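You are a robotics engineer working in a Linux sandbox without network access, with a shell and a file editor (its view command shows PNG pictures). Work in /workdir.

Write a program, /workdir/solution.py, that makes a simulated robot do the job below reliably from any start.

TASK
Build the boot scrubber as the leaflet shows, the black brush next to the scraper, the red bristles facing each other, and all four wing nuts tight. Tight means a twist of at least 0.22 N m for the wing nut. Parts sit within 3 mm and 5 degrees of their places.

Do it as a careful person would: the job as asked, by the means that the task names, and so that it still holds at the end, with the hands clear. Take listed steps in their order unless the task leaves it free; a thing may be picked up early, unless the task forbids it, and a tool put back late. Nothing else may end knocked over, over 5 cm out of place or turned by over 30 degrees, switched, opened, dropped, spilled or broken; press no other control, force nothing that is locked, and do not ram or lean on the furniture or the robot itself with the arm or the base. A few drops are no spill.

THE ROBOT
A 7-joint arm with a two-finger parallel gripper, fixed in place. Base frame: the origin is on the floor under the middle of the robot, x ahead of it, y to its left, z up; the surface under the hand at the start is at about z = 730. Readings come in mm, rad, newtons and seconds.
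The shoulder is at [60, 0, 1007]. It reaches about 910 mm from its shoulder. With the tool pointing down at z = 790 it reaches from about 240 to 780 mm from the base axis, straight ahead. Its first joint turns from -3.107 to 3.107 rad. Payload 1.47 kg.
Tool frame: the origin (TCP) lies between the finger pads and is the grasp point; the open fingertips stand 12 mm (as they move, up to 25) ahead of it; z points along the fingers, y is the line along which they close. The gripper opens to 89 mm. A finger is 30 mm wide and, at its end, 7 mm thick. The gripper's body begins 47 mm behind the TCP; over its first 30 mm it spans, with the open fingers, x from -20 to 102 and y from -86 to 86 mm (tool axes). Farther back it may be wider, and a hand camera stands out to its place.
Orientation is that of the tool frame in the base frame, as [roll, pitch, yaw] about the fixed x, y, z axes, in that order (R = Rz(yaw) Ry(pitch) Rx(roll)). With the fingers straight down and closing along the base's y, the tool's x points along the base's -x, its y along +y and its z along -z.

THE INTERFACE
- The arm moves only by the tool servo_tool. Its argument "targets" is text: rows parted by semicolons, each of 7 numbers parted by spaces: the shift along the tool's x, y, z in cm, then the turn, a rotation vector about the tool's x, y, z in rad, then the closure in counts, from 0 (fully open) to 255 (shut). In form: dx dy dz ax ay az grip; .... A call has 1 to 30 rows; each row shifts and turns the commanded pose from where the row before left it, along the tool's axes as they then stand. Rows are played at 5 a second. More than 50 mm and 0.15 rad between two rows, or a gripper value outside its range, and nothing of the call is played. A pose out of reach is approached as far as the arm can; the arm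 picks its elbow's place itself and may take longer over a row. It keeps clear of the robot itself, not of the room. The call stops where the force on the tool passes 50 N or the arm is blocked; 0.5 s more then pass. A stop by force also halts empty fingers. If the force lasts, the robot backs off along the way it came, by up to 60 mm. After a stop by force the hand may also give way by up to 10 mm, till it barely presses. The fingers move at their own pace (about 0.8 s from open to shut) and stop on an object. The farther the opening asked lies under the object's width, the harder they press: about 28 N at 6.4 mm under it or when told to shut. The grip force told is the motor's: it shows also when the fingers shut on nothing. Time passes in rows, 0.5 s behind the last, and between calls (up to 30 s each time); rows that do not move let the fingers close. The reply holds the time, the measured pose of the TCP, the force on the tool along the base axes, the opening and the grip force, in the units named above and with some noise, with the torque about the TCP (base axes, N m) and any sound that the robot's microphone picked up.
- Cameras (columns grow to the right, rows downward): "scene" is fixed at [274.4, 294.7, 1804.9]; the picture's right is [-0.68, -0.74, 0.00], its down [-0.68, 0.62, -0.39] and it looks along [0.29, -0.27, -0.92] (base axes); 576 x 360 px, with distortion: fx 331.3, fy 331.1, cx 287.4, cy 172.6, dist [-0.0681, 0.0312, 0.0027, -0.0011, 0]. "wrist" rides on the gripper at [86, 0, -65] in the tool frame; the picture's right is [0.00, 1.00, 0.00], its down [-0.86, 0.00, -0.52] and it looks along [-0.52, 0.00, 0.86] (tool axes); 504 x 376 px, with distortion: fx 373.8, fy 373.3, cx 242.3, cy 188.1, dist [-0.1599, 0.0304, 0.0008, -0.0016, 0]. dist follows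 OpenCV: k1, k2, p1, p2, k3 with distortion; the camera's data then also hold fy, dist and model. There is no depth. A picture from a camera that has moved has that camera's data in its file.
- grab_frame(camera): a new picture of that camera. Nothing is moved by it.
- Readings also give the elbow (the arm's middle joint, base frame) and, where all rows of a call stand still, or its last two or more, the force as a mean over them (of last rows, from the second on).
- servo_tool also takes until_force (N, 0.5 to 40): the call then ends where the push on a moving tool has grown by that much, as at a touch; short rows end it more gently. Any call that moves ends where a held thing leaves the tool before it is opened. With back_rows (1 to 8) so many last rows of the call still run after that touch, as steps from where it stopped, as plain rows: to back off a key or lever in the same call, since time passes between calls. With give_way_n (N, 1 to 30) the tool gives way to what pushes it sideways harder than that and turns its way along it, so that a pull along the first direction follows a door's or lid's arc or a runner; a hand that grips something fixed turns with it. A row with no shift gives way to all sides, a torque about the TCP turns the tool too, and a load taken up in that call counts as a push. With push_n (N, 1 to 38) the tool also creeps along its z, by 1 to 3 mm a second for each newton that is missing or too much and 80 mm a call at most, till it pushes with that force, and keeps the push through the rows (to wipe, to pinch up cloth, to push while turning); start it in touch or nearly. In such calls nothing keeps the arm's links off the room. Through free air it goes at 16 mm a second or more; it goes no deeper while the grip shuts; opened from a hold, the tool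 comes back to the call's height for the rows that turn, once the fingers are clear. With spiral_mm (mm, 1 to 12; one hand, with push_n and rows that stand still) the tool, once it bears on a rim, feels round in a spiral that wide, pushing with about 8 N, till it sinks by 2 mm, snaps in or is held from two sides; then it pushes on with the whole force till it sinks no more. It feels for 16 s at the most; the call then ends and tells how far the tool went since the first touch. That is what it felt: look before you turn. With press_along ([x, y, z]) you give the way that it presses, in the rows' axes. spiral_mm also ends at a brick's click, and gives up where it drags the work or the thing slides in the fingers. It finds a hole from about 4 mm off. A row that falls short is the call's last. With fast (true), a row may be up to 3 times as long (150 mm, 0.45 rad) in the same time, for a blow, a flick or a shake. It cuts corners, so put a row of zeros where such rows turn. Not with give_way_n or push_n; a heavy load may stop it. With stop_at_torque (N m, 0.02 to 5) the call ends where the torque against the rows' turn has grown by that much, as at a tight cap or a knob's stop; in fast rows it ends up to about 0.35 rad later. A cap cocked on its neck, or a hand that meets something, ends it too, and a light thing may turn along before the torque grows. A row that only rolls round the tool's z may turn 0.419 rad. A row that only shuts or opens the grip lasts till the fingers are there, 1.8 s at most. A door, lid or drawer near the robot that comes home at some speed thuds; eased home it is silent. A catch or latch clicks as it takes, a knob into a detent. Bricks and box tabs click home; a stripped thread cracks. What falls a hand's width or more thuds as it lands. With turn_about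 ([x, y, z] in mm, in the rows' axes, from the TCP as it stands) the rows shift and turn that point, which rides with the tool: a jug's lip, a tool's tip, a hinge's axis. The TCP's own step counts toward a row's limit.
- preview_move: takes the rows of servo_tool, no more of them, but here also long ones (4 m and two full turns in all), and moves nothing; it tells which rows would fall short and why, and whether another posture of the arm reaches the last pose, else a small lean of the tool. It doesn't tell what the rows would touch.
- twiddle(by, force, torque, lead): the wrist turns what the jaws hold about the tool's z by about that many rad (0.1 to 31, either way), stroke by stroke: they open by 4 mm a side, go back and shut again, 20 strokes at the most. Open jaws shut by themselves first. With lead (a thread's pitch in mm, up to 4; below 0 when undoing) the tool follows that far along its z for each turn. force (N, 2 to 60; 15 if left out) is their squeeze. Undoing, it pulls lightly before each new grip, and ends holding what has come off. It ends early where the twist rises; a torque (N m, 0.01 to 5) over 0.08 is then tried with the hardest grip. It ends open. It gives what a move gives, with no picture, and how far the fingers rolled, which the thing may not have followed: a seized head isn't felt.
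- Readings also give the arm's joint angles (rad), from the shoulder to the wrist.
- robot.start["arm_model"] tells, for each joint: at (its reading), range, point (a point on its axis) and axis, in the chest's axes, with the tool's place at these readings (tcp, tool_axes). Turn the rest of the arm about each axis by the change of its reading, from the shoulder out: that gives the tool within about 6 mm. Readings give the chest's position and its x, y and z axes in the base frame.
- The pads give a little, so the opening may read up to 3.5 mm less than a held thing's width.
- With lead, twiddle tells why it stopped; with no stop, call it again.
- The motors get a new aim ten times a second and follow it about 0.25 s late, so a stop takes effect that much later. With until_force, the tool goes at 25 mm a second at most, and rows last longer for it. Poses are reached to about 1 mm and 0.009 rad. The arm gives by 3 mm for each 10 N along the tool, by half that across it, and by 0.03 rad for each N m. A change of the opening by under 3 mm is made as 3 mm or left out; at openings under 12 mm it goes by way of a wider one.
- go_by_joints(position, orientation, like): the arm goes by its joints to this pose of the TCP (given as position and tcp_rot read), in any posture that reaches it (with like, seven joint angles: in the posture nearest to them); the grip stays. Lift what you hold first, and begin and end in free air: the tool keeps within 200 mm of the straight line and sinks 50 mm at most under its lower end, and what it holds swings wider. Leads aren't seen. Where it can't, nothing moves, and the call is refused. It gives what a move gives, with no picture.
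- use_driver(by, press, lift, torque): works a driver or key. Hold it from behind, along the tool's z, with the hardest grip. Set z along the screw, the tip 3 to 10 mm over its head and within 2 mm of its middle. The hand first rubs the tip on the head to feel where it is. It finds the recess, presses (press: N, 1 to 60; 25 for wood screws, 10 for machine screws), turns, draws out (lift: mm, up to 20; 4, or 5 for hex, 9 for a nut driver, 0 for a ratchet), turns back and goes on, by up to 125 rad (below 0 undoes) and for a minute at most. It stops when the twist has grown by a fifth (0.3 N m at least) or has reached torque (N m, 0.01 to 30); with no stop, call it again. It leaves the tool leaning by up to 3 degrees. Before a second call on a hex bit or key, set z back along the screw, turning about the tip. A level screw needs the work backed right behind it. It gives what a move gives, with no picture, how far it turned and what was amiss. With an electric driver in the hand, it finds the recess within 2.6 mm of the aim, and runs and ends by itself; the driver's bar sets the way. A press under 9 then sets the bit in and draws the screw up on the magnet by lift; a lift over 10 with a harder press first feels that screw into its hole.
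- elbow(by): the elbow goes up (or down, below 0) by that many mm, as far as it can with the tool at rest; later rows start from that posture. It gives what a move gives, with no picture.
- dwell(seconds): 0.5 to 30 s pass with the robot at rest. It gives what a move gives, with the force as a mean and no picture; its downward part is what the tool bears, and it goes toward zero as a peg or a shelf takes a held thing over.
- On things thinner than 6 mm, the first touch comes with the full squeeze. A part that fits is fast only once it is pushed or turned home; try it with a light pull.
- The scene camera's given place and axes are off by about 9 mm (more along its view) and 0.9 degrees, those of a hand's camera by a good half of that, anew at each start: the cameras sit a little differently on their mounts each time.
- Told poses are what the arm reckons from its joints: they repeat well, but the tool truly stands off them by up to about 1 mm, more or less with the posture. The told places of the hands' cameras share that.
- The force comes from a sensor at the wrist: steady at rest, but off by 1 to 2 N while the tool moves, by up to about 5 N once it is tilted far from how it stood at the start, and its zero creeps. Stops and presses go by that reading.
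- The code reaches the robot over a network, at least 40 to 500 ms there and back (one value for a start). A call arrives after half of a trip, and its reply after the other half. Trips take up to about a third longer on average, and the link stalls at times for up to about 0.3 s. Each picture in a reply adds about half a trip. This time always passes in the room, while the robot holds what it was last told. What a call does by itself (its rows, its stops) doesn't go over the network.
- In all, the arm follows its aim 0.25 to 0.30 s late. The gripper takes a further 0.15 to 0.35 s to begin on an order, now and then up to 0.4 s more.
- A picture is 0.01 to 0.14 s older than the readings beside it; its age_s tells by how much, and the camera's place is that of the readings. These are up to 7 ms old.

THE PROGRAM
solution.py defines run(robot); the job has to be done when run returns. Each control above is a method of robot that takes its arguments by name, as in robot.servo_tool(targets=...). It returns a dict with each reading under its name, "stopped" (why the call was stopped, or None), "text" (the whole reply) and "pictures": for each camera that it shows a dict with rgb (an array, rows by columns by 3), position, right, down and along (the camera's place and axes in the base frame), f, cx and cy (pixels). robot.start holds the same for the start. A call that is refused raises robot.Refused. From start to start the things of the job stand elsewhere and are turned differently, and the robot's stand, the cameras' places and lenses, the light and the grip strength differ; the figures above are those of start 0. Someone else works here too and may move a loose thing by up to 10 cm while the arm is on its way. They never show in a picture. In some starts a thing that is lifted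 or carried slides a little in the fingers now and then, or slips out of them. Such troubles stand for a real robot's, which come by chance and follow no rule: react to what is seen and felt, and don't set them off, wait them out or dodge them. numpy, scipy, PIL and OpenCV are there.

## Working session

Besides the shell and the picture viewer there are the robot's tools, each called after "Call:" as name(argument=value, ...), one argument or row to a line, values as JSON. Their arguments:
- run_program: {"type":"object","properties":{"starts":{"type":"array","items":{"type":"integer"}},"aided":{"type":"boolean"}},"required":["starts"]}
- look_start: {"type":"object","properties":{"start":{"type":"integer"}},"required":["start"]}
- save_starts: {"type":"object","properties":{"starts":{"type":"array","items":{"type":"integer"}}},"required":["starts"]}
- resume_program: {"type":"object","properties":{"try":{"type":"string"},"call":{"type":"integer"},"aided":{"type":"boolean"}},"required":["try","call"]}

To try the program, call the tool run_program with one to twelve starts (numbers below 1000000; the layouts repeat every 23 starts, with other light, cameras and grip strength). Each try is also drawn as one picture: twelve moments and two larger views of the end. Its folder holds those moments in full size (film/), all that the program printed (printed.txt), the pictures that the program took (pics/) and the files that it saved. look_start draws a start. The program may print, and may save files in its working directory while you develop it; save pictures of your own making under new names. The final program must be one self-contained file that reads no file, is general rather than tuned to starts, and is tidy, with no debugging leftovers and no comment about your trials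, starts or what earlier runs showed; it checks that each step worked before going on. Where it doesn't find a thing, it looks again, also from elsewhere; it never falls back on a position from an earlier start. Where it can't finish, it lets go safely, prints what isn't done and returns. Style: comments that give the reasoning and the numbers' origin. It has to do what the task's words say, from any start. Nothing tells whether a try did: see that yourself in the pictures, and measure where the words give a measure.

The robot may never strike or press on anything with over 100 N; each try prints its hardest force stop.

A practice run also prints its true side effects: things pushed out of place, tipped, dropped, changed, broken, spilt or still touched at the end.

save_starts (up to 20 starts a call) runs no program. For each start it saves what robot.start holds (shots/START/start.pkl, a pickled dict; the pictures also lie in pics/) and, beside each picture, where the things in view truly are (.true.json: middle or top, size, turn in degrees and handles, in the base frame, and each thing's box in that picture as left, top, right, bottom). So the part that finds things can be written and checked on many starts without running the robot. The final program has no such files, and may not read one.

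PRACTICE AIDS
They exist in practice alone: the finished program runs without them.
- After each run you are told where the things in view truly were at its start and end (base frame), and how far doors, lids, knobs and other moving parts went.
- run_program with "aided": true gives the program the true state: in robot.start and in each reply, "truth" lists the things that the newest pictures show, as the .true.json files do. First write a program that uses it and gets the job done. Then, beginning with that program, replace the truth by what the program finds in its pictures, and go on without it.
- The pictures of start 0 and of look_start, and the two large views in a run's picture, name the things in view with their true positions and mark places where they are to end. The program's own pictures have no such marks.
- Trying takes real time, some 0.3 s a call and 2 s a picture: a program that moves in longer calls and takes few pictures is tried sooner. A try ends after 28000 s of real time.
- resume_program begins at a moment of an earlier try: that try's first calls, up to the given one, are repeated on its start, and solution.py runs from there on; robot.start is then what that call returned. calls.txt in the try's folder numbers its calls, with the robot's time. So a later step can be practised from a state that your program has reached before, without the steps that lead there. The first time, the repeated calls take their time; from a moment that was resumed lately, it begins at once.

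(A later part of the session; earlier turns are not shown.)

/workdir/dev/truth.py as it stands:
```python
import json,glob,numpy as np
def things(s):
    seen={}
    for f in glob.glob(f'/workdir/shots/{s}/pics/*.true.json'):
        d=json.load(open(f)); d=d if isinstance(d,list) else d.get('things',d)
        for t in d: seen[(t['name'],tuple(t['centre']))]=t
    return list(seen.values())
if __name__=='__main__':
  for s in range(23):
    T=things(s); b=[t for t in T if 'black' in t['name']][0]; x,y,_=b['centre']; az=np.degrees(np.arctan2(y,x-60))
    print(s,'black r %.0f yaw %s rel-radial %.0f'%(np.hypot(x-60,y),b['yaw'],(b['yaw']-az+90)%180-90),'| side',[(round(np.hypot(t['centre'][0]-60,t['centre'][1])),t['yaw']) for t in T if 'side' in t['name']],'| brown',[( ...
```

```bash
cd /workdir/dev; cat p6_plan.py
```

```text
# ----------------------------------------------------------------------------------------
# Choosing grasps. The hand always comes and goes from above, so a map of heights tells
# whether there is room for it.
# ----------------------------------------------------------------------------------------
ROUGH = False
RELEASE = 9.0    # mm by which the fingers open to let go
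SPARE = 4.0    # mm of reach that a plan leaves for later corrections
WRIST_RADIUS = 55.0
FINGER_POINTS = [np.vstack([PADS[s].points[::2], BLADES[s].points[::2], KNUCKLES[s].points, skin(LINKS[s], 5), skin(ELBOWS[s], 5)])
                 for s in (0, 1)]
BODY_POINTS = np.vstack([skin(solid, 11) for solid in GRIPPER_BODY])
PAD_FACE = np.array([(x, 0, z) for x in np.linspace(-15, 15, 31) for z in np.linspace(-40, 0, 41)])


def finger_points(tool, opening):
    return np.vstack([carry(frame, points) for frame, points in zip(finger_frames(tool, opening), FINGER_POINTS)])


class Relief:
    CORNER, SHAPE = np.array([150.0, -850.0]), (950, 1700)    # one cell a millimetre

    def __init__(self, bodies, floor):
        self.heights, self.widened = np.full(self.SHAPE, floor, np.float32), {}
        for solid, T in bodies:
            corners = carry(T, solid.corners)[:, :2] - self.CORNER
            low, high = (np.clip(c, 0, self.SHAPE).astype(int) for c in (corners.min(0), corners.max(0) + 2))
            cells = np.stack(np.meshgrid(np.arange(low[0], high[0]), np.arange(low[1], high[1]), indexing="ij"), -1)
            planes = solid.planes @ inverse(T)
            slope = np.where(abs(planes[:, 2]) < 1e-6, 1e-6, planes[:, 2])
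            z = -((cells + self.CORNER) @ planes[:, :2].T + planes[:, 3]) / slope
            top, bottom = z[..., slope > 0].min(-1), z[..., slope < 0].max(-1)
            patch = self.heights[low[0]:high[0], low[1]:high[1]]
            np.maximum(patch, np.where(top > bottom, top, floor), out=patch)

    def under(self, points, margin):
        """The greatest height within `margin` mm of each point."""
        if margin not in self.widened:
            shape = cv2.MORPH_ELLIPSE if margin < 10 else cv2.MORPH_RECT
            self.widened[margin] = cv2.dilate(self.heights, cv2.getStructuringElement(shape, (2 * margin + 1,) * 2))
        i, j = np.clip(points[..., :2] - self.CORNER + 0.5, 0, np.array(self.SHAPE) - 1).astype(int).T
        return self.widened[margin][i, j].T

    def room(self, points, margin):
        return (points[:, 2] - self.under(points, margin)).min()

    def hand_room(self, tool, opening):
        """How far the hand could sink before its fingers touch, or its body comes within 5 mm of anything."""
        return min(self.room(finger_points(tool, opening), 2), self.room(carry(tool, BODY_POINTS), 6) - 5)


# A way to hold a part: the tool's pose, the part's width there, and the opening to arrive with. With a
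# `grounded` one the fingertips feel for the ground to get enough of the part. A `rough` one may shift the
# part as it closes, and is only good for laying it elsewhere.
Grasp = namedtuple("Grasp", "tool width opening cost grounded rough", defaults=(False, False))
# A grasp, and where the part is taken with it: its place in the scrubber, or a spot to be put down at.
Plan = namedtuple("Plan", "grasp goal final")
# A part that can't be gripped where it is gets pushed along the ground: the tool's first pose, the opening,
# the tool's way from there, and the pose in which that should leave the part.
Shove = namedtuple("Shove", "tool opening way result")


def pinch(frame, yaw, tilt, width, low, high, roll=0, back=0):
    """The tool's pose that closes along the frame's y, with the pads centred on its heights from low to high."""
    hand = turn(X, roll) @ pointing(yaw, tilt)
    faces = np.vstack([carry(hand, PAD_FACE + s * (width / 2 + 8) * Y) for s in (-1, 1)])
    bottom = faces[:, 2].min()
    x = faces[faces[:, 2] - bottom <= high - low, 0].mean()
    y = np.tan(np.radians(roll)) * (bottom + (high - low) / 2)
    return frame @ shift(-x, y, low - bottom) @ hand @ shift(back, 0, -fingertip(width))


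def lean_of(part):
    """Degrees from standing as it is built in; a tube may stand on either end."""
    lean = degrees_between(part.T[:3, 2], Z)
    return min(lean, 180 - lean) if part.kind is TUBE else lean


def stood_up(part):
    """The pose of a part after it has righted itself."""
    axis = part.T[:3, 2]
    return pose(part.middle, rotation_of(swing(axis, Z * np.sign(axis[2]))) @ part.T[:3, :3]) @ pose(-part.kind.middle)


def level_frame(point, across):
    return pose(point) @ turn(Z, np.degrees(np.arctan2(-across[0], across[1])))


def grasps_of_long_part(part, ground):
    # Middle and width across, the heights for the fingertips, the highest that the pads can press on, and
    # the farthest grip from the middle.
    y, width, lows, high, farthest = {
        BROWN: (0, 40, (6, 11.5), 20, 54), BLACK: (0, 40, (6, 11.5), 20, 54), SCRAPER: (0, 4, (25, 32), 44, 18),
        SIDE: (13.5, 57, (12, 18), 31, 72), STRIP: (0, 28, (-3,), 3, 55)}[part.kind]
    grounded = part.kind is STRIP and part.T[2, 3] - ground < 5
    offsets = range(-farthest, farthest + 1, 11 if part.kind is STRIP else 18)
    for offset, yaw, tilt in itertools.product(offsets, (0, 180), range(-30, 31, 5)):
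        frame, cost = part.T @ shift(offset, y), abs(tilt) + 0.4 * abs(offset) + 0.8 * max(0, abs(offset) - 36)
        for room, extra in ((18, 0), (10, 15)):
            if abs(tilt) <= (5 if part.kind is STRIP else 30):
                for low in lows:
                    yield Grasp(pinch(frame, yaw, tilt, width, 0 if grounded else low, high), width, width + room,
                                cost + extra + 5 * (low - lows[0]), grounded)
            if part.kind is STRIP and abs(tilt) <= 5 and not grounded:
                # Beside a built-in side brush there is only room for a hand that leans away from it.
                for roll in (-11, -8, -5, 5, 8, 11):
                    low = -3 - 0.45 * abs(roll) - 0.2 * abs(tilt)
                    yield Grasp(pinch(frame, yaw, tilt, width, low, 3 - low, roll), width, width + room,
                                cost + extra + 4 * abs(roll) + 2 * abs(tilt))
        if ROUGH and part.kind in (BROWN, BLACK) and tilt % 10 == 0 and abs(offset) <= 36:
            # Beyond the reach of an upright hand, it leans sideways and takes the brush by its edges.
            for roll in (-32, -26, -20, -14, -8, 8, 14, 20, 26, 32):
                yield Grasp(pinch(frame, yaw, tilt, 44, 2.5, 30, roll), 44, 70, 100 + cost + 2 * abs(roll), rough=True)


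def grasps_of_tube(part, ground):
    if lean_of(part) < 45:
        frame = part.T if part.T[2, 2] > 0 else part.T @ TUBE.twins[1]
        for yaw, tilt, room in itertools.product(range(0, 360, 15), (0, 10, 20), (18, 10)):
            yield Grasp(pinch(frame @ turn(Z, yaw - heading(frame)), 0, tilt, 20, 20, 36), 20, 20 + room, tilt + 18 - room)
    else:
        axis = part.T[:3, 2]
        for way, tilt, room in itertools.product((-1, 1), (-25, -20, -15, 0, 20), (18, 10)):
            # The end towards the camera will be its top, and is held so that the fingers stay off the ground then.
            frame = level_frame(part.middle + 5 * way * axis, np.cross(Z, way * axis))
            yield Grasp(pinch(frame, 0, tilt, 20, -8, 2), 20, 20 + room, abs(tilt + 22) + 18 - room)
    yield from rough_grasps(part, ground)


def grasps_of_nut(part, ground):
    if lean_of(part) < 25:
        # Flat on both wings, just above the boss.
        for yaw, tilt in itertools.product((0, 180), (0, 3, -3, 6, -6, 9, -9)):
            yield Grasp(pinch(part.T, yaw, tilt, 3, 11.5, 20), 3, 18, 2 * abs(tilt))
    tips = carry(part.T, WING_TIPS)
    span = tips[1] - tips[0]
    if abs(span[2]) < 22 and lean_of(part) > 25:
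        # From wing tip to wing tip. One of them lies on the ground, so the pads' whole edge has to.
        width, depth = np.hypot(*span[:2]) + 1, tips[:, 2].min() - tips[:, 2].mean() - 5
        for yaw, skew, back, room in itertools.product((0, 180), (0, -10, 10), (9, 0, -9), (12, 7)):
            frame = level_frame(tips.mean(0), span) @ turn(Z, skew)
            yield Grasp(pinch(frame, yaw, 0, width, depth, 5, back=back), width, width + room,
                        30 + 2 * abs(skew) + 12 - room + (9 - back) / 2, grounded=True)
    yield from rough_grasps(part, ground)


def rough_grasps(part, ground):
    """Any level pinch that gets a small part out of a tight place."""
    points = carry(part.T, part.kind.filling + part.kind.middle)
    flattest = part.T[:3, 2] if abs(part.T[2, 2]) < 0.7 else part.T[:3, 0]
    bottom, top = max(points[:, 2].min(), ground) + 1.5, points[:, 2].max()
    for yaw, skew in itertools.product((0, 90, 180, 270), (0, -15, 15, -30, 30)):
        frame = level_frame(part.middle * (1, 1, 0), flattest) @ turn(Z, yaw + skew)
        x, y, z = carry(inverse(frame), points).T
        for back, low in itertools.product((0, -8, 8, -13, 13), np.arange(bottom, top - 5, 3.5)[:5]):
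            beside, pressed = y[(abs(x - back) < 17) & (z > low - 2)], y[(abs(x - back) < 13) & (z > low + 2.5)]
            if len(pressed) > 0.2 * len(points) and np.ptp(pressed) > np.ptp(beside) - 3:
                width, middle = np.ptp(pressed) + 1, (pressed.min() + pressed.max()) / 2
                tool = frame @ shift(back, middle, low + fingertip(width)) @ pointing(0)
                yield Grasp(tool, width, width + 12, 100 + abs(skew) + abs(back) + 3 * (low - bottom), rough=True)


class Planner:
    # How far a part may be let go above its seat: the rest of its way is guided.
    DROP = {BROWN: 5.5, BLACK: 5.5, SCRAPER: 3, TUBE: 16, SIDE: 6, STRIP: 9, NUT: 2}

    def __init__(self, scene, kinematics, part, tool):
        self.scene, self.kinematics, self.part, self.tool = scene, kinematics, part, tool
        self.floor = scene.board[2, 3] + TABLE_TOP
        self.bodies = (scene.standing(but=part) + [(solid, scene.base) for solid in BASE_FLATS]
                       + [(solid, scene.board) for solid in BOARD_FLATS])
        self.others, self.everything = Relief(self.bodies, self.floor), Relief(self.bodies + part.bodies, self.floor)

    def reachable(self, tool, spare=SPARE):
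        joints = self.kinematics.solve(tool, spare=spare)
        return joints is not None and self.others.room(self.kinematics.forward(joints)[1][5:], 45) > WRIST_RADIUS

    def grasps(self, rough):
        """The ways in which the hand can get at the part, cheapest first."""
        part, found = self.part, []
        source = {TUBE: grasps_of_tube, NUT: grasps_of_nut}.get(part.kind, grasps_of_long_part)
        for grasp in source(part, self.scene.ground(part.middle)):
            if grasp.rough and not rough and part.kind.small:
                break
            if grasp.rough != rough or self.kinematics.stretch(grasp.tool) > STRETCH - SPARE:
                continue
            room = min(self.everything.hand_room(grasp.tool, grasp.opening), self.others.hand_room(grasp.tool, grasp.width))
            if grasp.grounded and -6.5 < room < 1:
                grasp = grasp._replace(tool=shift(z=-room) @ grasp.tool)
                if not self.gets_enough(grasp):
                    continue
            elif room < 1:
                continue
            else:
                grasp = grasp._replace(grounded=False)
            narrow = self.everything.room(finger_points(grasp.tool, grasp.opening), 5) < -2
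            found.append(grasp._replace(cost=grasp.cost + 25 * narrow))
        found.sort(key=lambda grasp: grasp.cost + self.detour(grasp.tool))
        return list(itertools.islice((grasp for grasp in found if self.reachable(grasp.tool)), 40))

    def detour(self, tool):
        """Keeps the choice from flitting between grasps that are about as good as each other."""
        angle = np.degrees(np.linalg.norm(step_between(self.tool, tool)[3:]))
        return min(angle, 12) + angle / 30

    def gets_enough(self, grasp):
        """Whether the pads of a grounded grasp reach down to the edges that they are to press on."""
        edges = WING_TIPS if self.part.kind is NUT else [(0, y, -1) for y in (-14, 14)]
        return carry(inverse(grasp.tool) @ self.part.T, edges)[:, 2].max() < fingertip(grasp.width) + 2.5

    def drop(self, tool, width):
        """How far above its seat a part has to be let go for the hand to have room."""
        return max(0, -min(self.others.hand_room(tool, width), self.others.hand_room(tool, width + RELEASE)))

    def can_build_in(self, held, width, goal, spare=SPARE):
        tool = goal @ inverse(held)
        if degrees_between(tool[:3, 2], -Z) > 35 or self.kinematics.stretch(tool) > STRETCH - spare:
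            return False
        hover = shift(z=self.scene.base[2, 3] + ENTRY[self.part.kind] + 15 - goal[2, 3]) @ tool
        return (self.drop(tool, width) <= self.DROP[self.part.kind] + (SPARE - spare) / 2
                and self.reachable(tool, spare) and self.reachable(hover, spare))

    def ways_in(self, held, width, seats):
        """The poses at its seats which the part can be given when it is held so, handiest first."""
        kind = self.part.kind
        spins = [turn(Z, angle) for angle in range(0, 360, 15)] if kind.small else [AS_IS]
        goals = [seat @ spin @ twin for seat in seats for spin in spins for twin in kind.twins[:1 if kind is NUT else 2]]
        goals.sort(key=lambda goal: self.awkwardness(goal @ inverse(held)) + np.linalg.norm(goal[:3, 3] - self.part.middle) / 4)
        return (goal for goal in goals if self.can_build_in(held, width, goal))

    def awkwardness(self, tool):
        """Degrees by which the camera is turned from pointing away from the robot."""
        return degrees_between(tool[:3, 0] * (1, 1, 0), (tool[:3, 3] - self.kinematics.shoulder) * (1, 1, 0))

    def free_spots(self):
        """A few level places with room all round, near the robot and within the board's width."""
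        spots = carry(self.scene.board, [(x, y, 0) for x in range(-300, -120, 15) for y in range(-300, 301, 20)])
        spots[:, 2] = self.scene.ground(spots)
        reach = 40 if self.part.kind.small else int(self.part.kind.radius) + 12
        level = self.others.under(spots, reach) < spots[:, 2] + 1
        level &= np.all([self.scene.ground(spots + 0.8 * reach * way) == spots[:, 2] for way in COMPASS], 0)
        handy = self.part.middle * (0, 0.7, 0) + 480 * X
        return sorted(spots[level], key=lambda spot: np.linalg.norm((spot - handy)[:2]))[:30:6]

    def ways_down(self, held, width, spots, leans):
        """Poses on the spots in which the held part can be put down, leaning by one of the given angles."""
        kind, current = self.part.kind, self.part.T
        up = -Z if kind is TUBE and (held[0, 2] < 0 if lean_of(self.part) > 45 else current[2, 2] < 0) else Z
        righting = swing(current[:3, :3] @ up, Z)
        if lean_of(self.part) > 150:    # on its head: over about the line of closing, so that the camera rises
            righting = np.linalg.norm(righting) * (current @ inverse(held))[:3, 1]
        for lean, spot in itertools.product(leans, spots):
            rotation = pose(rotation=rotation_of(righting - unit(righting) * np.radians(lean)) @ current[:3, :3])
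            goals = []
            for yaw in range(0, 360, 20):
                goal = turn(Z, yaw) @ rotation
                corners = carry(goal, kind.corners)
                goals.append(pose(spot - (*carry(goal, kind.middle)[:2], corners[:, 2].min())) @ goal)
            for goal in sorted(goals, key=lambda goal: self.awkwardness(goal @ inverse(held))):
                tool = goal @ inverse(held)
                if self.drop(tool, width) < 1.5 and self.reachable(tool) and self.reachable(shift(z=120) @ tool):
                    yield goal

    def leans(self, rough):
        """The leans to put the part down at: the first ones leave it standing, the last only lay it elsewhere."""
        lean = lean_of(self.part)
        if not self.part.kind.small or lean < 25:
            return [(0,), (lean,)]
        if lean > 150:
            return [(lean - 60, lean - 45, lean - 30)]
        # A nut stands up by itself from 45 degrees, a tube from 29.
        return [(lean,)] if rough else [(15, 20, 25) if self.part.kind is NUT else (0, 5), (lean,)]

    def slid(self, way):
        """The part's pose after sliding along a way, or None if that is not free and level."""
        part, kind = self.part, self.part.kind
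        result = pose(way) @ part.T
        if not kind.small:
            result = self.scene.resting_poses(kind, result)[0]
        floors, heights = self.scene.ground(carry(result, kind.corners)), carry(part.T, kind.corners)[:, 2]
        # It must not fall off the board, and only gets up on it if it leans on its edge already.
        foot = heights[kind.corners[:, 2] < 1].max() if not kind.small else heights.min()
        if np.ptp(floors) > 0 or not heights.min() - 4 < floors[0] < foot + 4:
            return None
        inner = np.vstack([solid.points for solid in kind.solids])
        inner = carry(result, inner - 3 * np.sign(inner - kind.middle))
        swept = np.vstack([inner - way * share for share in np.linspace(0, 0.9, 8)])
        return result if self.others.under(swept, 0).max() < floors[0] + 1 else None

    def pushing(self, way):
        """A pose of the tool behind the part from which two fingers, side by side, can push it along a way."""
        part, ahead = self.part, unit(way)
        corners = carry(part.T, part.kind.corners)
        opening = max(0, 0.55 * np.ptp(corners @ np.cross(Z, ahead)) - 16)
        top = corners[part.kind.corners[:, 2] > part.kind.middle[2], 2].min() if not part.kind.small else corners[:, 2].max()
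        for tilt, half, sense in itertools.product(range(0, 46, 5), (0, 180), (1, -1)):
            hand = pointing(np.degrees(np.arctan2(ahead[1], ahead[0])) + half, sense * tilt)
            tips = finger_points(hand, opening)
            hand = pose(part.middle * (1, 1, 0) - tips[tips[:, 2] < tips[:, 2].min() + 0.1].mean(0)) @ hand
            for height in np.arange(corners[:, 2].min() + 2, top - (3 if part.kind.small else 12), 3):
                behind = ((part.middle - corners) @ ahead).max() + np.arange(0, 70, 3)
                tools = (pose(height * Z - ahead * back) @ hand for back in behind)
                tool = next((T for T in tools if self.kinematics.stretch(T) > STRETCH or self.everything.hand_room(T, opening) > 1), None)
                if tool is None:
                    continue
                path = [pose(ahead * s) @ tool for s in np.linspace(-3, np.linalg.norm(way) + 5, 10)]
                if self.reachable(path[0]) and self.reachable(path[-1]) and all(self.others.hand_room(T, opening) > 1 for T in path):
                    return path[0], opening
        return None

    def shove(self):
        """The shortest shove that leaves the part where the hand can get at it."""
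        part = self.part
        ways = [turn(Z, heading(part.T) + yaw)[:3, 0] for yaw in range(0, 360, 45 if part.kind.small else 90)]
        for distance, ahead in itertools.product((30, 50, 70, 95, 120), ways):
            result = self.slid(distance * ahead)
            push = result is not None and self.pushing(distance * ahead)
            if push:
                everything, start = self.everything, part.T
                part.T = result
                self.everything = Relief(self.bodies + part.bodies, self.floor)
                handy = any(grasp.cost < 45 for grasp in self.grasps(rough=False))
                part.T, self.everything = start, everything
                if handy:
                    return Shove(*push, (distance + 8) * ahead, result)
        return None

    def plan(self, seats):
        """Straight into a seat if that can be done, else by way of a free spot, else a shove; None if nothing helps."""
        grasps = self.grasps(rough=False)
        for grasp in grasps if lean_of(self.part) < 25 else []:
            for goal in self.ways_in(inverse(grasp.tool) @ self.part.T, grasp.width, seats):
                return Plan(grasp, goal, True)
        spots = self.free_spots()
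        for rough in (False, True):
            grasps = self.grasps(rough) if rough else grasps
            for leans, grasp in itertools.product(self.leans(rough), grasps[:8]):
                for goal in self.ways_down(inverse(grasp.tool) @ self.part.T, grasp.width, spots, leans):
                    return Plan(grasp, goal, False)
        return self.shove()
```

```bash
cd /workdir/dev; sed -n 1,290p p7_job.py
```

```text
# ----------------------------------------------------------------------------------------
# The job
# ----------------------------------------------------------------------------------------
PITCH = 1.25    # M8
TIGHT = 0.36    # N m: well over the 0.22 asked for, whatever the sensor's noise of about 0.02
# A nut is turned like a key: the fingers stand 13 mm apart round its wings, clear of the 8 mm stud, so the
# wings have 0.35 rad of play each way. Opened to 47 mm the fingers pass round the wings' 39.
KEY_SLOT, KEY_PLAY, KEY_FREE = 13.0, 0.35, 47.0
# The fingertips' height over a nut's foot: for turning it, and for pinching its wings above the stud's end.
KEY_HEIGHT, PINCH_HEIGHT = 12.5, STUD_TOP - NUT_SEAT + 1.6
# The leaflet's steps: the kind of part, and its seats in the base's frame.
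STEPS = [
    (BROWN, [shift(x) @ turn(Z, 90) for x in POCKETS_X[:0:-1]]),
    (BLACK, [shift(POCKETS_X[0]) @ turn(Z, 90)]),
    (SCRAPER, [shift(SLOT_X) @ turn(Z, 90)]),
    (TUBE, [shift(x, y) for x, y in STUDS]),
    (SIDE, [shift(12, y, BRUSH_SEAT) @ turn(Z, 180 if y > 0 else 0) for y in STUDS_Y]),
    (STRIP, [shift(12, y, STRIP_SEAT) for y in STUDS_Y]),
    (NUT, [shift(x, y, THREAD_START) for x, y in STUDS]),
]
# The height of each long part in its middle, where it is pressed home.
TOPS = {BROWN: 38.0, BLACK: 38.0, SCRAPER: 44.0, SIDE: 34.0, STRIP: 3.0}
HAND_CORNERS = np.vstack([solid.corners for solid in GRIPPER_BODY] + [box((-15, 15), (-52, 52), (0, 24)).corners])


class Hand:
    """Moving about over the kit, and looking at it."""

    def __init__(self, robot):
        self.arm = Arm(robot)
        self.kinematics = self.arm.kinematics
        # Over the tallest thing, a nut on its stud (101 mm), with 12 mm to spare.
        self.safe_height = ROUGH_PLATE_HEIGHT + 113
        # What is in the fingers, its pose in the tool frame, its width there, and the pose it was taken from.
        self.part = self.held = self.width = self.origin = None

    def lowest(self, tool):
        points = HAND_CORNERS if self.part is None else np.vstack([HAND_CORNERS, carry(self.held, self.part.kind.corners)])
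        return carry(tool, points)[:, 2].min()

    def raised(self, tool, height):
        """The pose from which all of the hand and its load is above `height`, drawn in as far as the reach needs."""
        tool = shift(z=max(0, height - self.lowest(tool))) @ tool
        inward = pose(2 * unit((self.kinematics.shoulder - tool[:3, 3]) * (1, 1, 0)))
        while self.kinematics.stretch(tool) > STRETCH - 9 and tool[0, 3] > 300:
            tool = inward @ tool
        return tool

    def rise(self, height=None):
        goal = self.raised(self.arm.target, height or self.safe_height)
        if goal[2, 3] > self.arm.target[2, 3] + 1:
            self.arm.move(goal)

    def way_is_clear(self, first, last):
        for joints in np.linspace(first, last, 16):
            tool, points, _ = self.kinematics.forward(joints)
            if min(self.lowest(tool), points[5:, 2].min() - WRIST_RADIUS) < self.safe_height - 6:
                return False
        return True

    def cross_to(self, goal):
        """Up, and over everything to above the goal."""
        arm, solve = self.arm, self.kinematics.solve
        posture = solve(goal)
        for extra in (0, 20, 45, 80, 130) if posture is not None else ():
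            start, end = (self.raised(T, self.safe_height + extra) for T in (arm.target, goal))
            first, last = solve(start, arm.joints), solve(end, posture)
            first = arm.joints if first is None else first
            if last is None or not self.way_is_clear(first, last):
                continue
            self.rise(self.safe_height + extra)
            if abs(last - first).max() < 0.3:
                return arm.move(end)
            # A long swing that is refused may still be made in parts.
            if arm.swing_to(end, last) or all(arm.swing_to(self.kinematics.forward(joints)[0], joints)
                                              for joints in np.linspace(first, last, 4)[1:]):
                return
        raise Trouble("no clear way was found")

    def look_at(self, point, distance, turned=0, tilts=(25, 31, 15, 40, 5)):
        """A picture with the point in its middle; `turned` is the camera's bearing, from pointing away from the robot."""
        bearing = np.degrees(np.arctan2(point[1], point[0] - self.kinematics.shoulder[0]))
        for more, aside, tilt in itertools.product((0, 30, 60), (turned, turned / 2, 0, 35, -35), tilts):
            tool = pointing(bearing + aside, tilt)
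            tool = placed(tool, point - carry(tool @ self.arm.mount, (distance + more) * Z))
            if self.lowest(tool) > self.safe_height - 4 and self.kinematics.solve(tool) is not None:
                self.cross_to(tool)
                return self.arm.picture()
        return None

    def look_round(self, point, distance, bearings):
        self.arm.set_opening(FULLY_OPEN)
        views = [view for view in (self.look_at(point, distance, turned) for turned in bearings) if view]
        if not views:
            raise Trouble("the camera cannot be brought there")
        return views


class Job(Hand):
    def __init__(self, robot):
        super().__init__(robot)
        LOG['arm'] = self.arm  #DEV
        self.scene, self.base_in_doubt = None, False

    # -- Finding the base and the parts --

    def find_base(self):
        arm = self.arm
        for x, y in ((640, 0), (640, 220), (640, -220), (480, 0), (480, 250), (480, -250)):
            arm.set_opening(FULLY_OPEN)
            views = [self.look_at(np.array([x, y, ROUGH_PLATE_HEIGHT]), 370, tilts=(31,))]
            arm.balance = colour_balance(views[0])
            views[0].set_balance(arm.balance)
            for base in plates_in(views[0])[:2]:
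                # From several sides and with several openings, so that camera and base can be told apart.
                for turned, opening in ((100, 40), (-100, FULLY_OPEN), (-30, 15)):
                    arm.set_opening(opening)
                    views.append(self.look_at(base[:3, 3], 290, turned, tilts=(10, 20)))
                arm.mount, base = calibrate(views, base)
                value, _ = contrast([PLATE_OUTLINE], base, views, [finger_bodies(v.tool, v.opening) for v in views])
                log('base', base[:3, 3], heading(base), value, 'mount', six(step_between(STATED_MOUNT, arm.mount)))  #DEV
                if value > 0.65:
                    self.scene, self.safe_height = Scene(base), base[2, 3] + 113
                    pickle.dump((arm.mount, arm.balance, base), open('calibration.pkl', 'wb'))  #DEV
                    return views
        raise Trouble("the base was not found")

    def check_base(self):
        """After a bump, see whether the base is still where it was."""
        if self.base_in_doubt:
            self.scene.follow_base(self.look_round(self.scene.base[:3, 3], 330, (0, 80, -80)))
            log('   base checked', self.scene.base_rating[0], six(self.scene.base_rating[1]))  #DEV
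            self.base_in_doubt = False

    def take_in(self, views, least=CONVINCING):
        self.scene.forget_what_has_gone(views)
        known = list(self.scene.parts)  #DEV
        self.scene.search(views, least)
        for p in self.scene.parts:  #DEV
            if p not in known: log('   found', desc(p), p.value, true_of(p, views[-1]))  #DEV
        note(views[-1], self.scene.parts)  #DEV

    def look_over(self, x, y, distance=340, turned=0):
        """A picture of a place given in the board's frame."""
        self.arm.set_opening(FULLY_OPEN)
        return self.look_at(carry(self.scene.board, (x, y, BOARD_TOP)), distance, turned, tilts=(31, 40, 20, 10, 0))

    def survey(self, earlier):
        views = [self.look_over(x, y) for x, y in ((50, 280), (-170, 280), (-170, -280), (50, -280))]
        self.take_in(earlier + [view for view in views if view])

    def search_for(self, kind):
        """Look round where it was last seen, then all over the table, and again from other sides."""
        grid = [(x, y) for y in (-280, 0, 280, 430, -430) for x in (50, -150, -300)]
        last = self.scene.last_seen.get(kind)
        if last is not None:
            last = carry(inverse(self.scene.board), last)[:2]
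            grid = [last] + sorted(grid, key=lambda spot: np.linalg.norm(spot - last))
        earlier = []
        for turned, least in ((0, CONVINCING), (70, 0.6), (-70, STILL_THERE)):
            for x, y in grid:
                view = self.look_over(x, y, 300, turned)
                if view:
                    earlier = earlier[-1:] + [view]
                    self.take_in(earlier, least)
                if self.scene.loose(kind):
                    return
        raise GiveUp(f"no loose {kind.name} was found")

    # -- Taking a part --

    def close_in(self, part, seats):
        """Bring the open fingers over a part, look at it from there, and return the plan that still holds."""
        arm, scene, views = self.arm, self.scene, []
        if part.kind.small or part.tries > 1:
            views = self.look_round(part.middle, 245, ((0,), (60, -60), (-100, 0), (100, 0))[(part.tries - 1) % 4])
        for _ in range(5):
            if views:
                if not scene.confirm(part, views[-2:]):
                    log('   not confirmed', views[-1].n, desc(part), part.value, true_of(part, views[-1])); note(views[-1], [part])  #DEV
                    scene.forget(part)
                    self.take_in(views[-1:])
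                    raise Trouble("it is not where it was")
                log('   seen', views[-1].n, desc(part), part.value, true_of(part, views[-1]))  #DEV
                self.take_in(views[-1:])
            planner = Planner(scene, self.kinematics, part, arm.target)
            plan = planner.plan(seats)
            if plan is None:
                raise Trouble("the hand cannot get at it")
            grasp = plan if isinstance(plan, Shove) else plan.grasp
            above = self.raised(grasp.tool, carry(part.T, part.kind.corners)[:, 2].max() + 15)
            arm.set_opening(grasp.opening)
            off = step_between(arm.target, above)
            if views and np.linalg.norm(off[:3]) < 15 and np.linalg.norm(off[3:]) < 0.4:
                if np.linalg.norm(off * (1, 1, 0, 30, 30, 30)) > 3:
                    arm.move(above)
                log('   shove', attitude(plan.tool), plan.tool[:3, 3], plan.opening, plan.way) if grasp is plan else log('   plan', 'final' if plan.final else 'stage', attitude(grasp.tool), 'w', grasp.width, grasp.opening, 'cost', grasp.cost, 'grounded' * grasp.grounded, 'rough' * grasp.rough, '->', plan.goal[:3, 3], attitude(plan.goal @ inverse(part.T) @ grasp.tool))  #DEV
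                return planner, plan
            self.cross_to(above)
            arm.move(above)
            views.append(arm.picture())
        raise Trouble("its pose would not settle")

    def descend(self, tool, opening):
        arm = self.arm
        if abs(arm.opening - opening) > 3:
            arm.grip(opening)
        if arm.feel(tool, 6, 5) and arm.tool[2, 3] > tool[2, 3] + 3:
            raise Trouble("the fingers met something")

    def push(self, part, shove):
        arm, end = self.arm, pose(shove.way) @ shove.tool
        self.descend(shove.tool, shove.opening)
        # A part that has to climb the board's edge jams under the fingers unless they rise with it.
        for _ in range(5):
            if not arm.feel(end, 4, 1.6):
                break
            log('     jam', arm.tool[:3, 3], arm.force)  #DEV
            end = shift(z=3.5) @ end
            arm.move(shift(z=3.5) @ arm.target)
        short = (end - arm.target)[:3, 3] * (1, 1, 0)
        part.T = pose(-short) @ shove.result
        arm.move(pose(-6 * unit(shove.way)) @ arm.target)
        self.rise()

    def take(self, part, grasp):
        arm = self.arm
        self.descend(shift(z=5 if grasp.grounded else 0) @ grasp.tool, grasp.opening)
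        if grasp.grounded:
            arm.feel(shift(z=-5) @ grasp.tool, 3)
        arm.grip(0)
        log('   grip', arm.opening, 'off', six(step_between(grasp.tool, arm.tool))[:3], 'f', arm.force)  #DEV
        if arm.opening < 1.5 or abs(arm.opening - grasp.width) > (20 if grasp.rough else 2 if grasp.width < 5 else 3.5):
            raise Trouble(f"the fingers closed to {arm.opening:.0f} mm")
        # Closing centres the part between the pads; in the other two directions it stays where it was.
        held = inverse(grasp.tool) @ part.T
        held[:3, 3] -= step_between(grasp.tool, arm.tool)[:3] * (1, 0, 1)
        if not part.kind.small:    # pads that lean on a long part roll it about half way square to themselves
            middle = pose(carry(held, part.kind.middle))
            held = middle @ pose(rotation=rotation_of(swing(held[:3, 1], Y * np.sign(held[1, 1])) / 2)) @ inverse(middle) @ held
        self.part, self.held, self.width, self.origin = part, held, arm.opening, part.T

    def measure_in_hand(self):
        """Follow a slide of the held part; False if the picture leaves its pose in doubt."""
        if self.arm.opening < self.width - min(8, self.width / 2):
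            raise Trouble("it slipped in the fingers")
        view = self.arm.picture()
        held = pose_in_hand(self.part.kind, self.held, view)
        log_hand(self, view, held)  #DEV
        if held is not None:
            self.held = held
        return held is not None

    def let_go(self):
        self.part.T = self.arm.tool @ self.held
        self.arm.grip(self.arm.opening + RELEASE)
        self.part = None

    # -- Putting it down, or building it in --

    def put_down(self, goal):
        arm, part = self.arm, self.part
        self.cross_to(goal @ inverse(self.held))
        self.measure_in_hand()
        tool = goal @ inverse(self.held)
        arm.move(shift(z=22) @ tool)
        if not arm.feel(shift(z=4) @ tool, 4, 4):
            arm.feel(shift(z=-8) @ tool, 3)
        log('   put down dz', arm.tool[2, 3] - tool[2, 3], arm.stopped is not None)  #DEV
        self.let_go()
        self.rise()
        if part.kind.small and lean_of(part) < 35:
            part.T = (self.scene.resting_poses(part.kind, stood_up(part)) + [part.T])[0]

    def enter(self, seated, way):
        """Lower the part from over its seat till it is guided. `seated` is the tool's pose at the end, `way` mm under that."""
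        arm, kind = self.arm, self.part.kind
        over, inside = shift(z=way + 3) @ seated, shift(z=way - 4.5) @ seated
        too_high = arm.feel(over, 5, 5)
        if not too_high and (not arm.feel(inside, 3) or arm.tool[2, 3] < inside[2, 3] + 1):
            return True
        log('   touch at', arm.tool[2, 3] - seated[2, 3] - way, 'f', arm.force, 't', arm.torque * 100)  #DEV
        self.base_in_doubt = True
        if too_high or kind in (SIDE, STRIP):    # pressed on one stud, these would pivot in the fingers
            return False
        down = arm.tool[:3, :3].T @ -Z
        arm.rows([STILL] * 2, push_n=8, spiral_mm=4, press_along=down.round(4).tolist())
        log('   spiral to', (arm.tool - seated)[:3, 3], 'way', way, arm.stopped)  #DEV
        return arm.tool[2, 3] < inside[2, 3] + 1 and np.linalg.norm((arm.tool - seated)[:2, 3]) < 4.5
```

```bash
cd /workdir/dev; sed -n 291,545p p7_job.py; cat harness.py; cat t_.py
```

```text
    def build_in(self, planner, goal):
        """Lower the held part into a seat, and return its pose there."""
        arm, kind = self.arm, self.part.kind
        way = self.scene.base[2, 3] + ENTRY[kind] - carry(goal, kind.corners)[:, 2].min()
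        for dx, dy in ((0, 0), (0, 0), (1.3, 0), (-1.3, 0), (0, 1.3), (0, -1.3)):
            self.cross_to(shift(z=way) @ goal @ inverse(self.held))
            if not self.measure_in_hand() and dx or not planner.can_build_in(self.held, self.width, goal, spare=0):
                break
            seated = shift(dx, dy) @ goal @ inverse(self.held)
            arm.move(shift(z=way + 15) @ seated)
            if self.enter(seated, way):
                drop = planner.drop(seated, self.width)
                if arm.tool[2, 3] > seated[2, 3] + drop + 2:
                    arm.feel(shift(z=seated[2, 3] + drop + 1 - arm.target[2, 3]) @ arm.target, 14, 4)
                log('   lowered', (arm.tool - seated)[:3, 3], 'drop', drop, 'f', arm.force, 'stopped' * bool(arm.stopped))  #DEV
                return goal
        raise Trouble("it would not go in")

    def press_on(self, point):
        """Press with shut fingers on a point from above; by how much higher the touch came (None without one)."""
        arm = self.arm
        self.rise(point[2] + 14)
        tool = arm.target
        tip = np.r_[carry(tool, fingertip(0) * Z)[:2], finger_points(tool, 0)[:, 2].min()]
        tool = self.raised(pose(point - tip) @ tool, 0)
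        arm.rows([0] + arm.steps_to(shift(z=12) @ tool, 30))
        return arm.tool[2, 3] - tool[2, 3] if arm.feel(shift(z=-8) @ tool, 10, 2.5) else None

    def is_seated(self, part, goal):
        """Whether a part that was let go sits in its place: a long one is pressed home and felt, a tube is looked at."""
        kind = part.kind
        if kind is TUBE:
            self.rise()
            for turned in (0, 70, -70):
                view = self.look_at(carry(goal, kind.middle), 230, turned) if turned else self.arm.picture()
                blockers = view and self.scene.blockers(kind, goal, [view], part)
                T = view and fit(kind.features, goal, [view], blockers, FLAT / (8, 8, 1, 1, 1, 8), pose(goal[:3, 3]), (2, 0.6))
                log('   seated?', view and (view.n, contrast(kind.features, T, [view], blockers), (T - goal)[:3, 3]))  #DEV
                if view and contrast(kind.features, T, [view], blockers)[0] > 0.4 and np.linalg.norm((T - goal)[:3, 3]) < 3:
                    return True
            return False
        # A part on two studs may hang askew; pressing on either end frees it.
        for along in (0, 40, -40, 0) if kind in (SIDE, STRIP) else (0,):
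            excess = self.press_on(carry(goal, (along, 0, TOPS[kind])))
            log('   pressed', along, excess, 'f', self.arm.force)  #DEV
            if excess is None or excess < -2:
                return False
            if along == 0 and excess < 2:
                return True
        return False

    # -- Turning the nuts --

    def key_pose(self, tool, nut, height):
        """The pose nearest to `tool` with the fingertips so high on a nut, as upright over it as the reach allows."""
        tips = nut.T[:3, 3] + height * Z
        away = unit((tips - self.kinematics.shoulder) * (1, 1, 0))
        for lean in np.radians(np.arange(0, 12, 0.5)):
            rotation = rotation_of(swing(tool[:3, 2], unit(away * np.tan(lean) - Z))) @ tool[:3, :3]
            key = pose(tips, rotation) @ shift(z=-fingertip(KEY_SLOT))
            if self.kinematics.stretch(key) < STRETCH - 2:
                break
        return key

    def steps_to_key(self, nut, height):
        return self.arm.steps_to(self.key_pose(self.arm.target, nut, height), 5, eased=False)

    def tighten(self, nut, idle_force, idle_torque):
        """Pinch the wings and turn on in small steps. True once the twist, measured at rest, is enough."""
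        arm = self.arm

        def twist():
            return (idle_torque - arm.torque) @ arm.tool[:3, 2]

        # Fingers that pinch the stud instead would feel its friction as a twist, so they are set higher then.
        for higher in (0, 1, 2):
            arm.rows([KEY_SLOT] * bool(higher) + self.steps_to_key(nut, PINCH_HEIGHT + higher) + [0, STILL])
            log('     pinch', higher, arm.joints[6], twist(), 'w', arm.opening, arm.squeeze)  #DEV
            if arm.opening < 6 or twist() >= TIGHT:
                break
        else:
            return False
        while twist() < TIGHT and arm.opening > 1.5 and arm.joints[6] < 2.85:
            arm.rows(rolling(0.12 if twist() < 0.22 else 0.06) + [STILL] * 2)
            log('     twist', arm.joints[6], twist(), 'w', arm.opening, arm.squeeze, 'f', arm.force)  #DEV
            if np.linalg.norm((arm.force - idle_force)[:2]) > 9:    # it has only one wing, and would drag the base
                return False
        return twist() >= TIGHT and arm.opening > 1.5

    def turn_nut(self, nut, snug):
        """With the open fingers round a nut, turn it down in half turns till it is snug, and then tight."""
        arm, idle = self.arm, (self.arm.force, self.arm.torque)
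        seat = self.scene.base[2, 3] + NUT_SEAT
        # The thread is 5.6 turns long. Each stroke ends at 1.6 rad of the last joint, which leaves 1.2 to tighten with.
        for _ in range(17):
            if snug:
                if nut.T[2, 3] < seat + 4:    # the count of turns is rough
                    nut.T[2, 3] = seat
                nut.tight = self.tighten(nut, *idle)
                if nut.tight or arm.opening < 1.5:
                    break
            back = rolling(-np.pi - KEY_PLAY) if arm.joints[6] > 1.0 else []
            arm.rows([KEY_FREE if back else KEY_SLOT] + self.steps_to_key(nut, KEY_HEIGHT) + back + [KEY_SLOT])
            start = arm.joints[6]
            snug = not arm.rows(rolling(1.6 - start), stop_at_torque=0.1)
            log('     stroke', start, arm.joints[6], 'z', nut.T[2, 3] - seat, 'f', arm.force, 'tz', arm.torque[2] * 100, 'w', arm.opening, 'stopped' * snug)  #DEV
            nut.T[2, 3] = max(seat, nut.T[2, 3] - PITCH * max(0, arm.joints[6] - start - KEY_PLAY) / (2 * np.pi))
            if snug:
                arm.rows(rolling(-0.25))    # the fingers come square to the wings
        log('   tight' if nut.tight else '   NOT TIGHT', 'z', nut.T[2, 3] - seat)  #DEV
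        nut.T = placed(turn(Z, heading(arm.tool)), nut.T[:3, 3])
        arm.grip(KEY_FREE)
        if not nut.tight:
            self.base_in_doubt = True
            raise Trouble("the nut did not get tight")

    def revisit(self, nut):
        """Look at a nut on its stud, and go on turning it from where it is."""
        arm, scene = self.arm, self.scene
        self.check_base()
        views = []
        for turned in (0, 80, -80):
            views += self.look_round(nut.middle, 215, (turned,))
            if scene.follow_nut(nut, views):
                break
        else:
            scene.forget(nut)
            raise Trouble("the nut is not on its stud")
        log('   nut seen', views[-1].n, desc(nut), nut.value, 'z', nut.T[2, 3] - scene.base[2, 3] - NUT_SEAT, true_of(nut, views[-1]))  #DEV
        snug = nut.T[2, 3] < scene.base[2, 3] + NUT_SEAT + 4
        if snug:
            nut.T[2, 3] = scene.base[2, 3] + NUT_SEAT
        keys = [self.key_pose(pointing(heading(nut.T) + half), nut, PINCH_HEIGHT if snug else KEY_HEIGHT) for half in (0, 180)]
        key = min(keys, key=lambda T: abs((heading(T) - np.degrees(np.arctan2(T[1, 3], T[0, 3])) + 150) % 360 - 180))
        arm.set_opening(KEY_FREE)
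        self.cross_to(key)
        self.descend(key, KEY_FREE)
        self.turn_nut(nut, snug)

    # -- The steps in their order --

    def attempt(self, kind, seats):
        """One go at bringing a part nearer to being built in."""
        scene = self.scene
        if scene.slack_nuts():
            return self.revisit(scene.slack_nuts()[0])
        self.check_base()
        seats = self.empty(kind, seats)
        if not scene.loose(kind):
            self.search_for(kind)
        # What stands goes first, and what is near the robot before what lies behind it.
        part = min(scene.loose(kind), key=lambda p: (p.tries, lean_of(p) > 35, np.linalg.norm(p.middle[:2])))
        log('fetch', desc(part), 'call', LOG['call'])  #DEV
        part.tries += 1
        planner, plan = self.close_in(part, seats)
        if isinstance(plan, Shove):
            return self.push(part, plan)
        self.take(part, plan.grasp)
        if not plan.final:
            self.put_down(plan.goal)
            part.tries = 0
            return
        goal = self.build_in(planner, plan.goal)
        self.let_go()
        if kind is not NUT and not self.is_seated(part, goal):
            self.base_in_doubt = True
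            raise Trouble("it does not sit in its place")
        part.T, part.built_in = goal, True
        if kind is NUT:
            self.turn_nut(part, snug=False)

    def empty(self, kind, seats):
        filled = [part.middle for part in self.scene.parts if part.kind is kind and part.built_in]
        seats = [self.scene.base @ seat for seat in seats]
        return [seat for seat in seats if all(np.linalg.norm((carry(seat, kind.middle) - middle)[:2]) > 20 for middle in filled)]

    def lay_aside(self):
        """Put the held part down on a free spot, or else back. The scraper only stands where it came from."""
        part = self.part
        self.rise()
        part.T = self.arm.tool @ self.held
        planner = Planner(self.scene, self.kinematics, part, self.arm.target)
        spots = [] if part.kind is SCRAPER else planner.free_spots()
        goals = (goal for leans in planner.leans(False) for goal in planner.ways_down(self.held, self.width, spots, leans))
        self.put_down(next(goals, self.origin))

    def recover(self):
        """Free the hand after a step has gone wrong."""
        arm = self.arm
        for _ in range(3):
            try:
                if self.part is not None:
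                    arm.grip(0)
                    if arm.opening > 1.5:
                        return self.lay_aside()
                    self.part.T = arm.tool @ self.held
                    self.scene.forget(self.part)
                    self.part = None
                if arm.closure == 255:
                    arm.grip(arm.opening + RELEASE)
                return self.rise()
            except Trouble as trouble:
                log('TROUBLE in recover', trouble)  #DEV
                arm.rows(arm.steps_to(shift(z=15) @ arm.target, 10))
        if self.part is not None:
            arm.feel(shift(z=-200) @ arm.target, 4, 4)
            self.let_go()

    def persist(self, is_done, action, tries, failure):
        """Repeat an action, clearing up after each mishap, till its aim is reached."""
        for _ in range(tries):
            if is_done():
                return
            if self.scene: checkpoint(self)  #DEV
            try:
                action()
            except Trouble as trouble:
                log('TROUBLE', trouble)  #DEV
                self.recover()
        if not is_done():
            raise GiveUp(failure)

    def carry_out(self, kind, seats):
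        self.persist(lambda: not self.empty(kind, seats) and not self.scene.slack_nuts(), lambda: self.attempt(kind, seats),
                     7 * len(seats) + 5, f"a {kind.name} could not be built in")

    def build(self):
        self.persist(lambda: self.scene, lambda: self.survey(self.find_base()), 3, "the base was not found")
        for kind, seats in STEPS:
            self.carry_out(kind, seats)
        # Each nut is tried once more: its neighbour may have drawn the strip down since.
        for part in self.scene.parts:
            part.tight = False
        self.carry_out(*STEPS[-1])


def run(robot):
    robot = Spy(robot)  #DEV
    job = Job(robot)
    restore(job)  #DEV
    try:
        job.build()
        print("The boot scrubber is built, and its four wing nuts are tight.")
    except (GiveUp, robot.Refused) as reason:
        built = [part.kind for part in job.scene.parts if part.built_in and (part.tight or part.kind is not NUT)] if job.scene else []
        left = [f"{kind.count - built.count(kind)} x {kind.name}" for kind, _ in STEPS if built.count(kind) < kind.count]
        print(f"Not finished: {reason}. Not built in: {', '.join(left) or 'nothing'}.")
    finally:  #DEV
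        log('end', time.time() - LOG['t0'])  #DEV
    job.recover()
    job.arm.rows(job.arm.steps_to(job.raised(job.arm.target, job.safe_height + 60), 45))

# ---- development harness ----
import pickle, time, traceback
np.set_printoptions(precision=1, suppress=True, linewidth=200)
LOG = {'n': 0, 'f': None, 'arm': None, 't0': time.time()}
def log(*a):
    if LOG['f'] is None: LOG['f'] = open('log.txt', 'w')
    arm = LOG['arm']
    print('%6.1f' % (arm.clock if arm else 0), *[round(float(x), 2) if isinstance(x, (float, np.floating)) else x for x in a], file=LOG['f'], flush=True)
def keep(view):
    LOG['n'] += 1; view.n = LOG['n']
    pickle.dump(dict(picture=LOG['pic'], opening=view.opening, mount=view.mount, balance=LOG['arm'].balance if LOG['arm'] else np.ones(3), truth=LOG['truth']), open('v%03d.pkl' % LOG['n'], 'wb'))
    view.truth = LOG['truth']
def note(view, parts, held=False):
    pickle.dump([(p.kind.name, p.T, held) for p in parts], open('n%03d.pkl' % view.n, 'wb'))
def desc(p):
    t = np.degrees(np.arccos(np.clip(p.T[2, 2], -1, 1)))
    return f"{p.kind.name} {p.middle.round(1)} yaw {heading(p.T):.0f} tilt {t:.0f} xz {np.degrees(np.arcsin(np.clip(p.T[2, 0], -1, 1))):.0f}"
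def true_of(p, view):
    L = [t for t in (view.truth or []) if p.kind.name in t['name']]
    if not L: return ''
    t = min(L, key=lambda t: np.linalg.norm(t['centre'] - p.middle))
    return f"| true {t['centre']} yaw {t['yaw']} tilt {t['tilt']}"
def six(step): return np.r_[step[:3], np.degrees(step[3:])].round(1)
class Spy:
    def __init__(s, robot):
        s.robot = robot; s.start = robot.start; s.Refused = robot.Refused; s.n = 0
        if STATE:
            s.n = STATE['call']; s.start = dict(STATE['start']); s.start.update({k: v for k, v in STATE['last'].items()}); LOG['call'] = s.n
        LOG['start'] = {k: v for k, v in s.start.items() if k not in ('pictures', 'truth')}; LOG['last'] = LOG['start']
    def __getattr__(s, name):
        def call(**k):
            r = getattr(s.robot, name)(**k)
            s.n += 1; LOG['call'] = s.n
            if name == 'grab_frame': LOG['pic'] = r['pictures'][k['camera']]; LOG['truth'] = r.get('truth')
            else:
                LOG['last'] = {a: r[a] for a in ('position', 'tcp_rot', 'joint angles', 'grip_width', 'wrist_force', 'wrist_torque', 'gripper_force', 'stopped', 'clock')}
                extra = [l for l in r['text'].split('\n') if l.split(':')[0] in ('sound', 'heard', 'the tool went since the first touch') or 'thud' in l or 'crack' in l]
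                with open('trace.txt', 'a') as f:
                    print(s.n, r['clock'], name, k['targets'].count(';') + 1 if 'targets' in k else '', {a: b for a, b in k.items() if a not in ('targets', 'like', 'position', 'orientation')}, r['position'], 'f', r['wrist_force'], 't', r['wrist_torque'], 'w', r['grip_width'], r['gripper_force'], 'q', np.round(r['joint angles'], 2).tolist(), (r['stopped'] or '')[:70], extra, file=f)
                if extra and 'touch' not in extra[0]: log('SOUND', extra)
            return r
        return call
def attitude(T): return 'yaw %.0f tilt %.0f roll %.0f' % (heading(T), np.degrees(np.arcsin(T[2, 0])), np.degrees(np.arcsin(T[2, 1])))
STATE = None
def checkpoint(job):
    a, S = job.arm, job.scene
    pickle.dump(dict(call=LOG['call'], n=LOG['n'], start=LOG['start'], last=LOG['last'], base=S.base, board=S.board, safe=job.safe_height,
                     parts=[dict(p.__dict__, kind=p.kind.name) for p in S.parts], arm={k: getattr(a, k) for k in ('mount', 'balance', 'offsets', 'closure', 'aim')}), open('s%03d.pkl' % LOG['call'], 'wb'))
def restore(job):
    if not STATE: return
    job.arm.__dict__.update(STATE['arm']); job.scene = Scene(STATE['base']); job.scene.board = STATE.get('board', STATE['base']); job.safe_height = STATE['safe']; LOG['n'] = STATE['n']
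    for d in STATE['parts']:
        p = Part(None, None); p.__dict__.update(d); p.kind = next(k for k in KINDS if k.name == d['kind']); job.scene.parts.append(p)
    pickle.dump((job.arm.mount, job.arm.balance, job.scene.base), open('calibration.pkl', 'wb'))
def log_hand(job, view, held):
    H = job.held if held is None else held; p = Part(job.part.kind, view.tool @ H); note(view, [p], True)
    d = six(np.r_[(H - job.held)[:3, 3], vector_of(H[:3, :3] @ job.held[:3, :3].T)])
    log('   in hand', view.n, 'DOUBT' * (held is None), d[[0, 2, 4]], np.array(view.rating).round(2).tolist(), 'w', job.arm.opening, desc(p), true_of(p, view))
from dv import *
from truth import things
import time,sys
K=Kinematics(pickle.load(open('../shots/0/start.pkl','rb')))
def ang(T): return 'yaw %.0f tilt %.0f roll %.0f'%(heading(T),np.degrees(np.arcsin(T[2,0])),np.degrees(np.arcsin(T[2,1])))
for s in range(23):
    T=things(s); y0=[t['centre'][1] for t in T if 'scraper' in t['name']][0]+300
    S=Scene(pose((673,y0+1,748.5))); S.parts=[Part(SCRAPER,S.base@shift(-100,-300,-7)@turn(Z,90))]+[Part(BROWN,S.base@x) for x in STEPS[0][1]]+[Part(STRIP,S.base@shift(25,y,2)) for y in (-172,172)]
    b=[t for t in T if 'black' in t['name']][0]; P=pose(np.array(b['centre'])+(-.5,1,.5))@turn(Z,b['yaw']+180)@shift(z=-19)
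    R=S.resting_poses(BLACK,P); P=min(R,key=lambda r:abs(np.degrees(np.arccos(min(1,r[2,2])))-b['tilt']))
    p=Part(BLACK,P); S.parts.append(p)
    for k in range(3):
        t=time.time(); pl=Planner(S,K,p,pointing(0)).plan([S.base@STEPS[1][1][0]])
        if pl is None: print(s,'NO PLAN',desc(p)); break
        if isinstance(pl,Shove): print(s,desc(p)[16:-7],'SHOVE',ang(pl.tool),pl.tool[:3,3].round(),round(pl.opening),pl.way.round(),'%.1fs'%(time.time()-t)); p.T=pl.result
        else: print(s,desc(p)[16:-7],ang(pl.grasp.tool),round(pl.grasp.cost),pl.final); break
```

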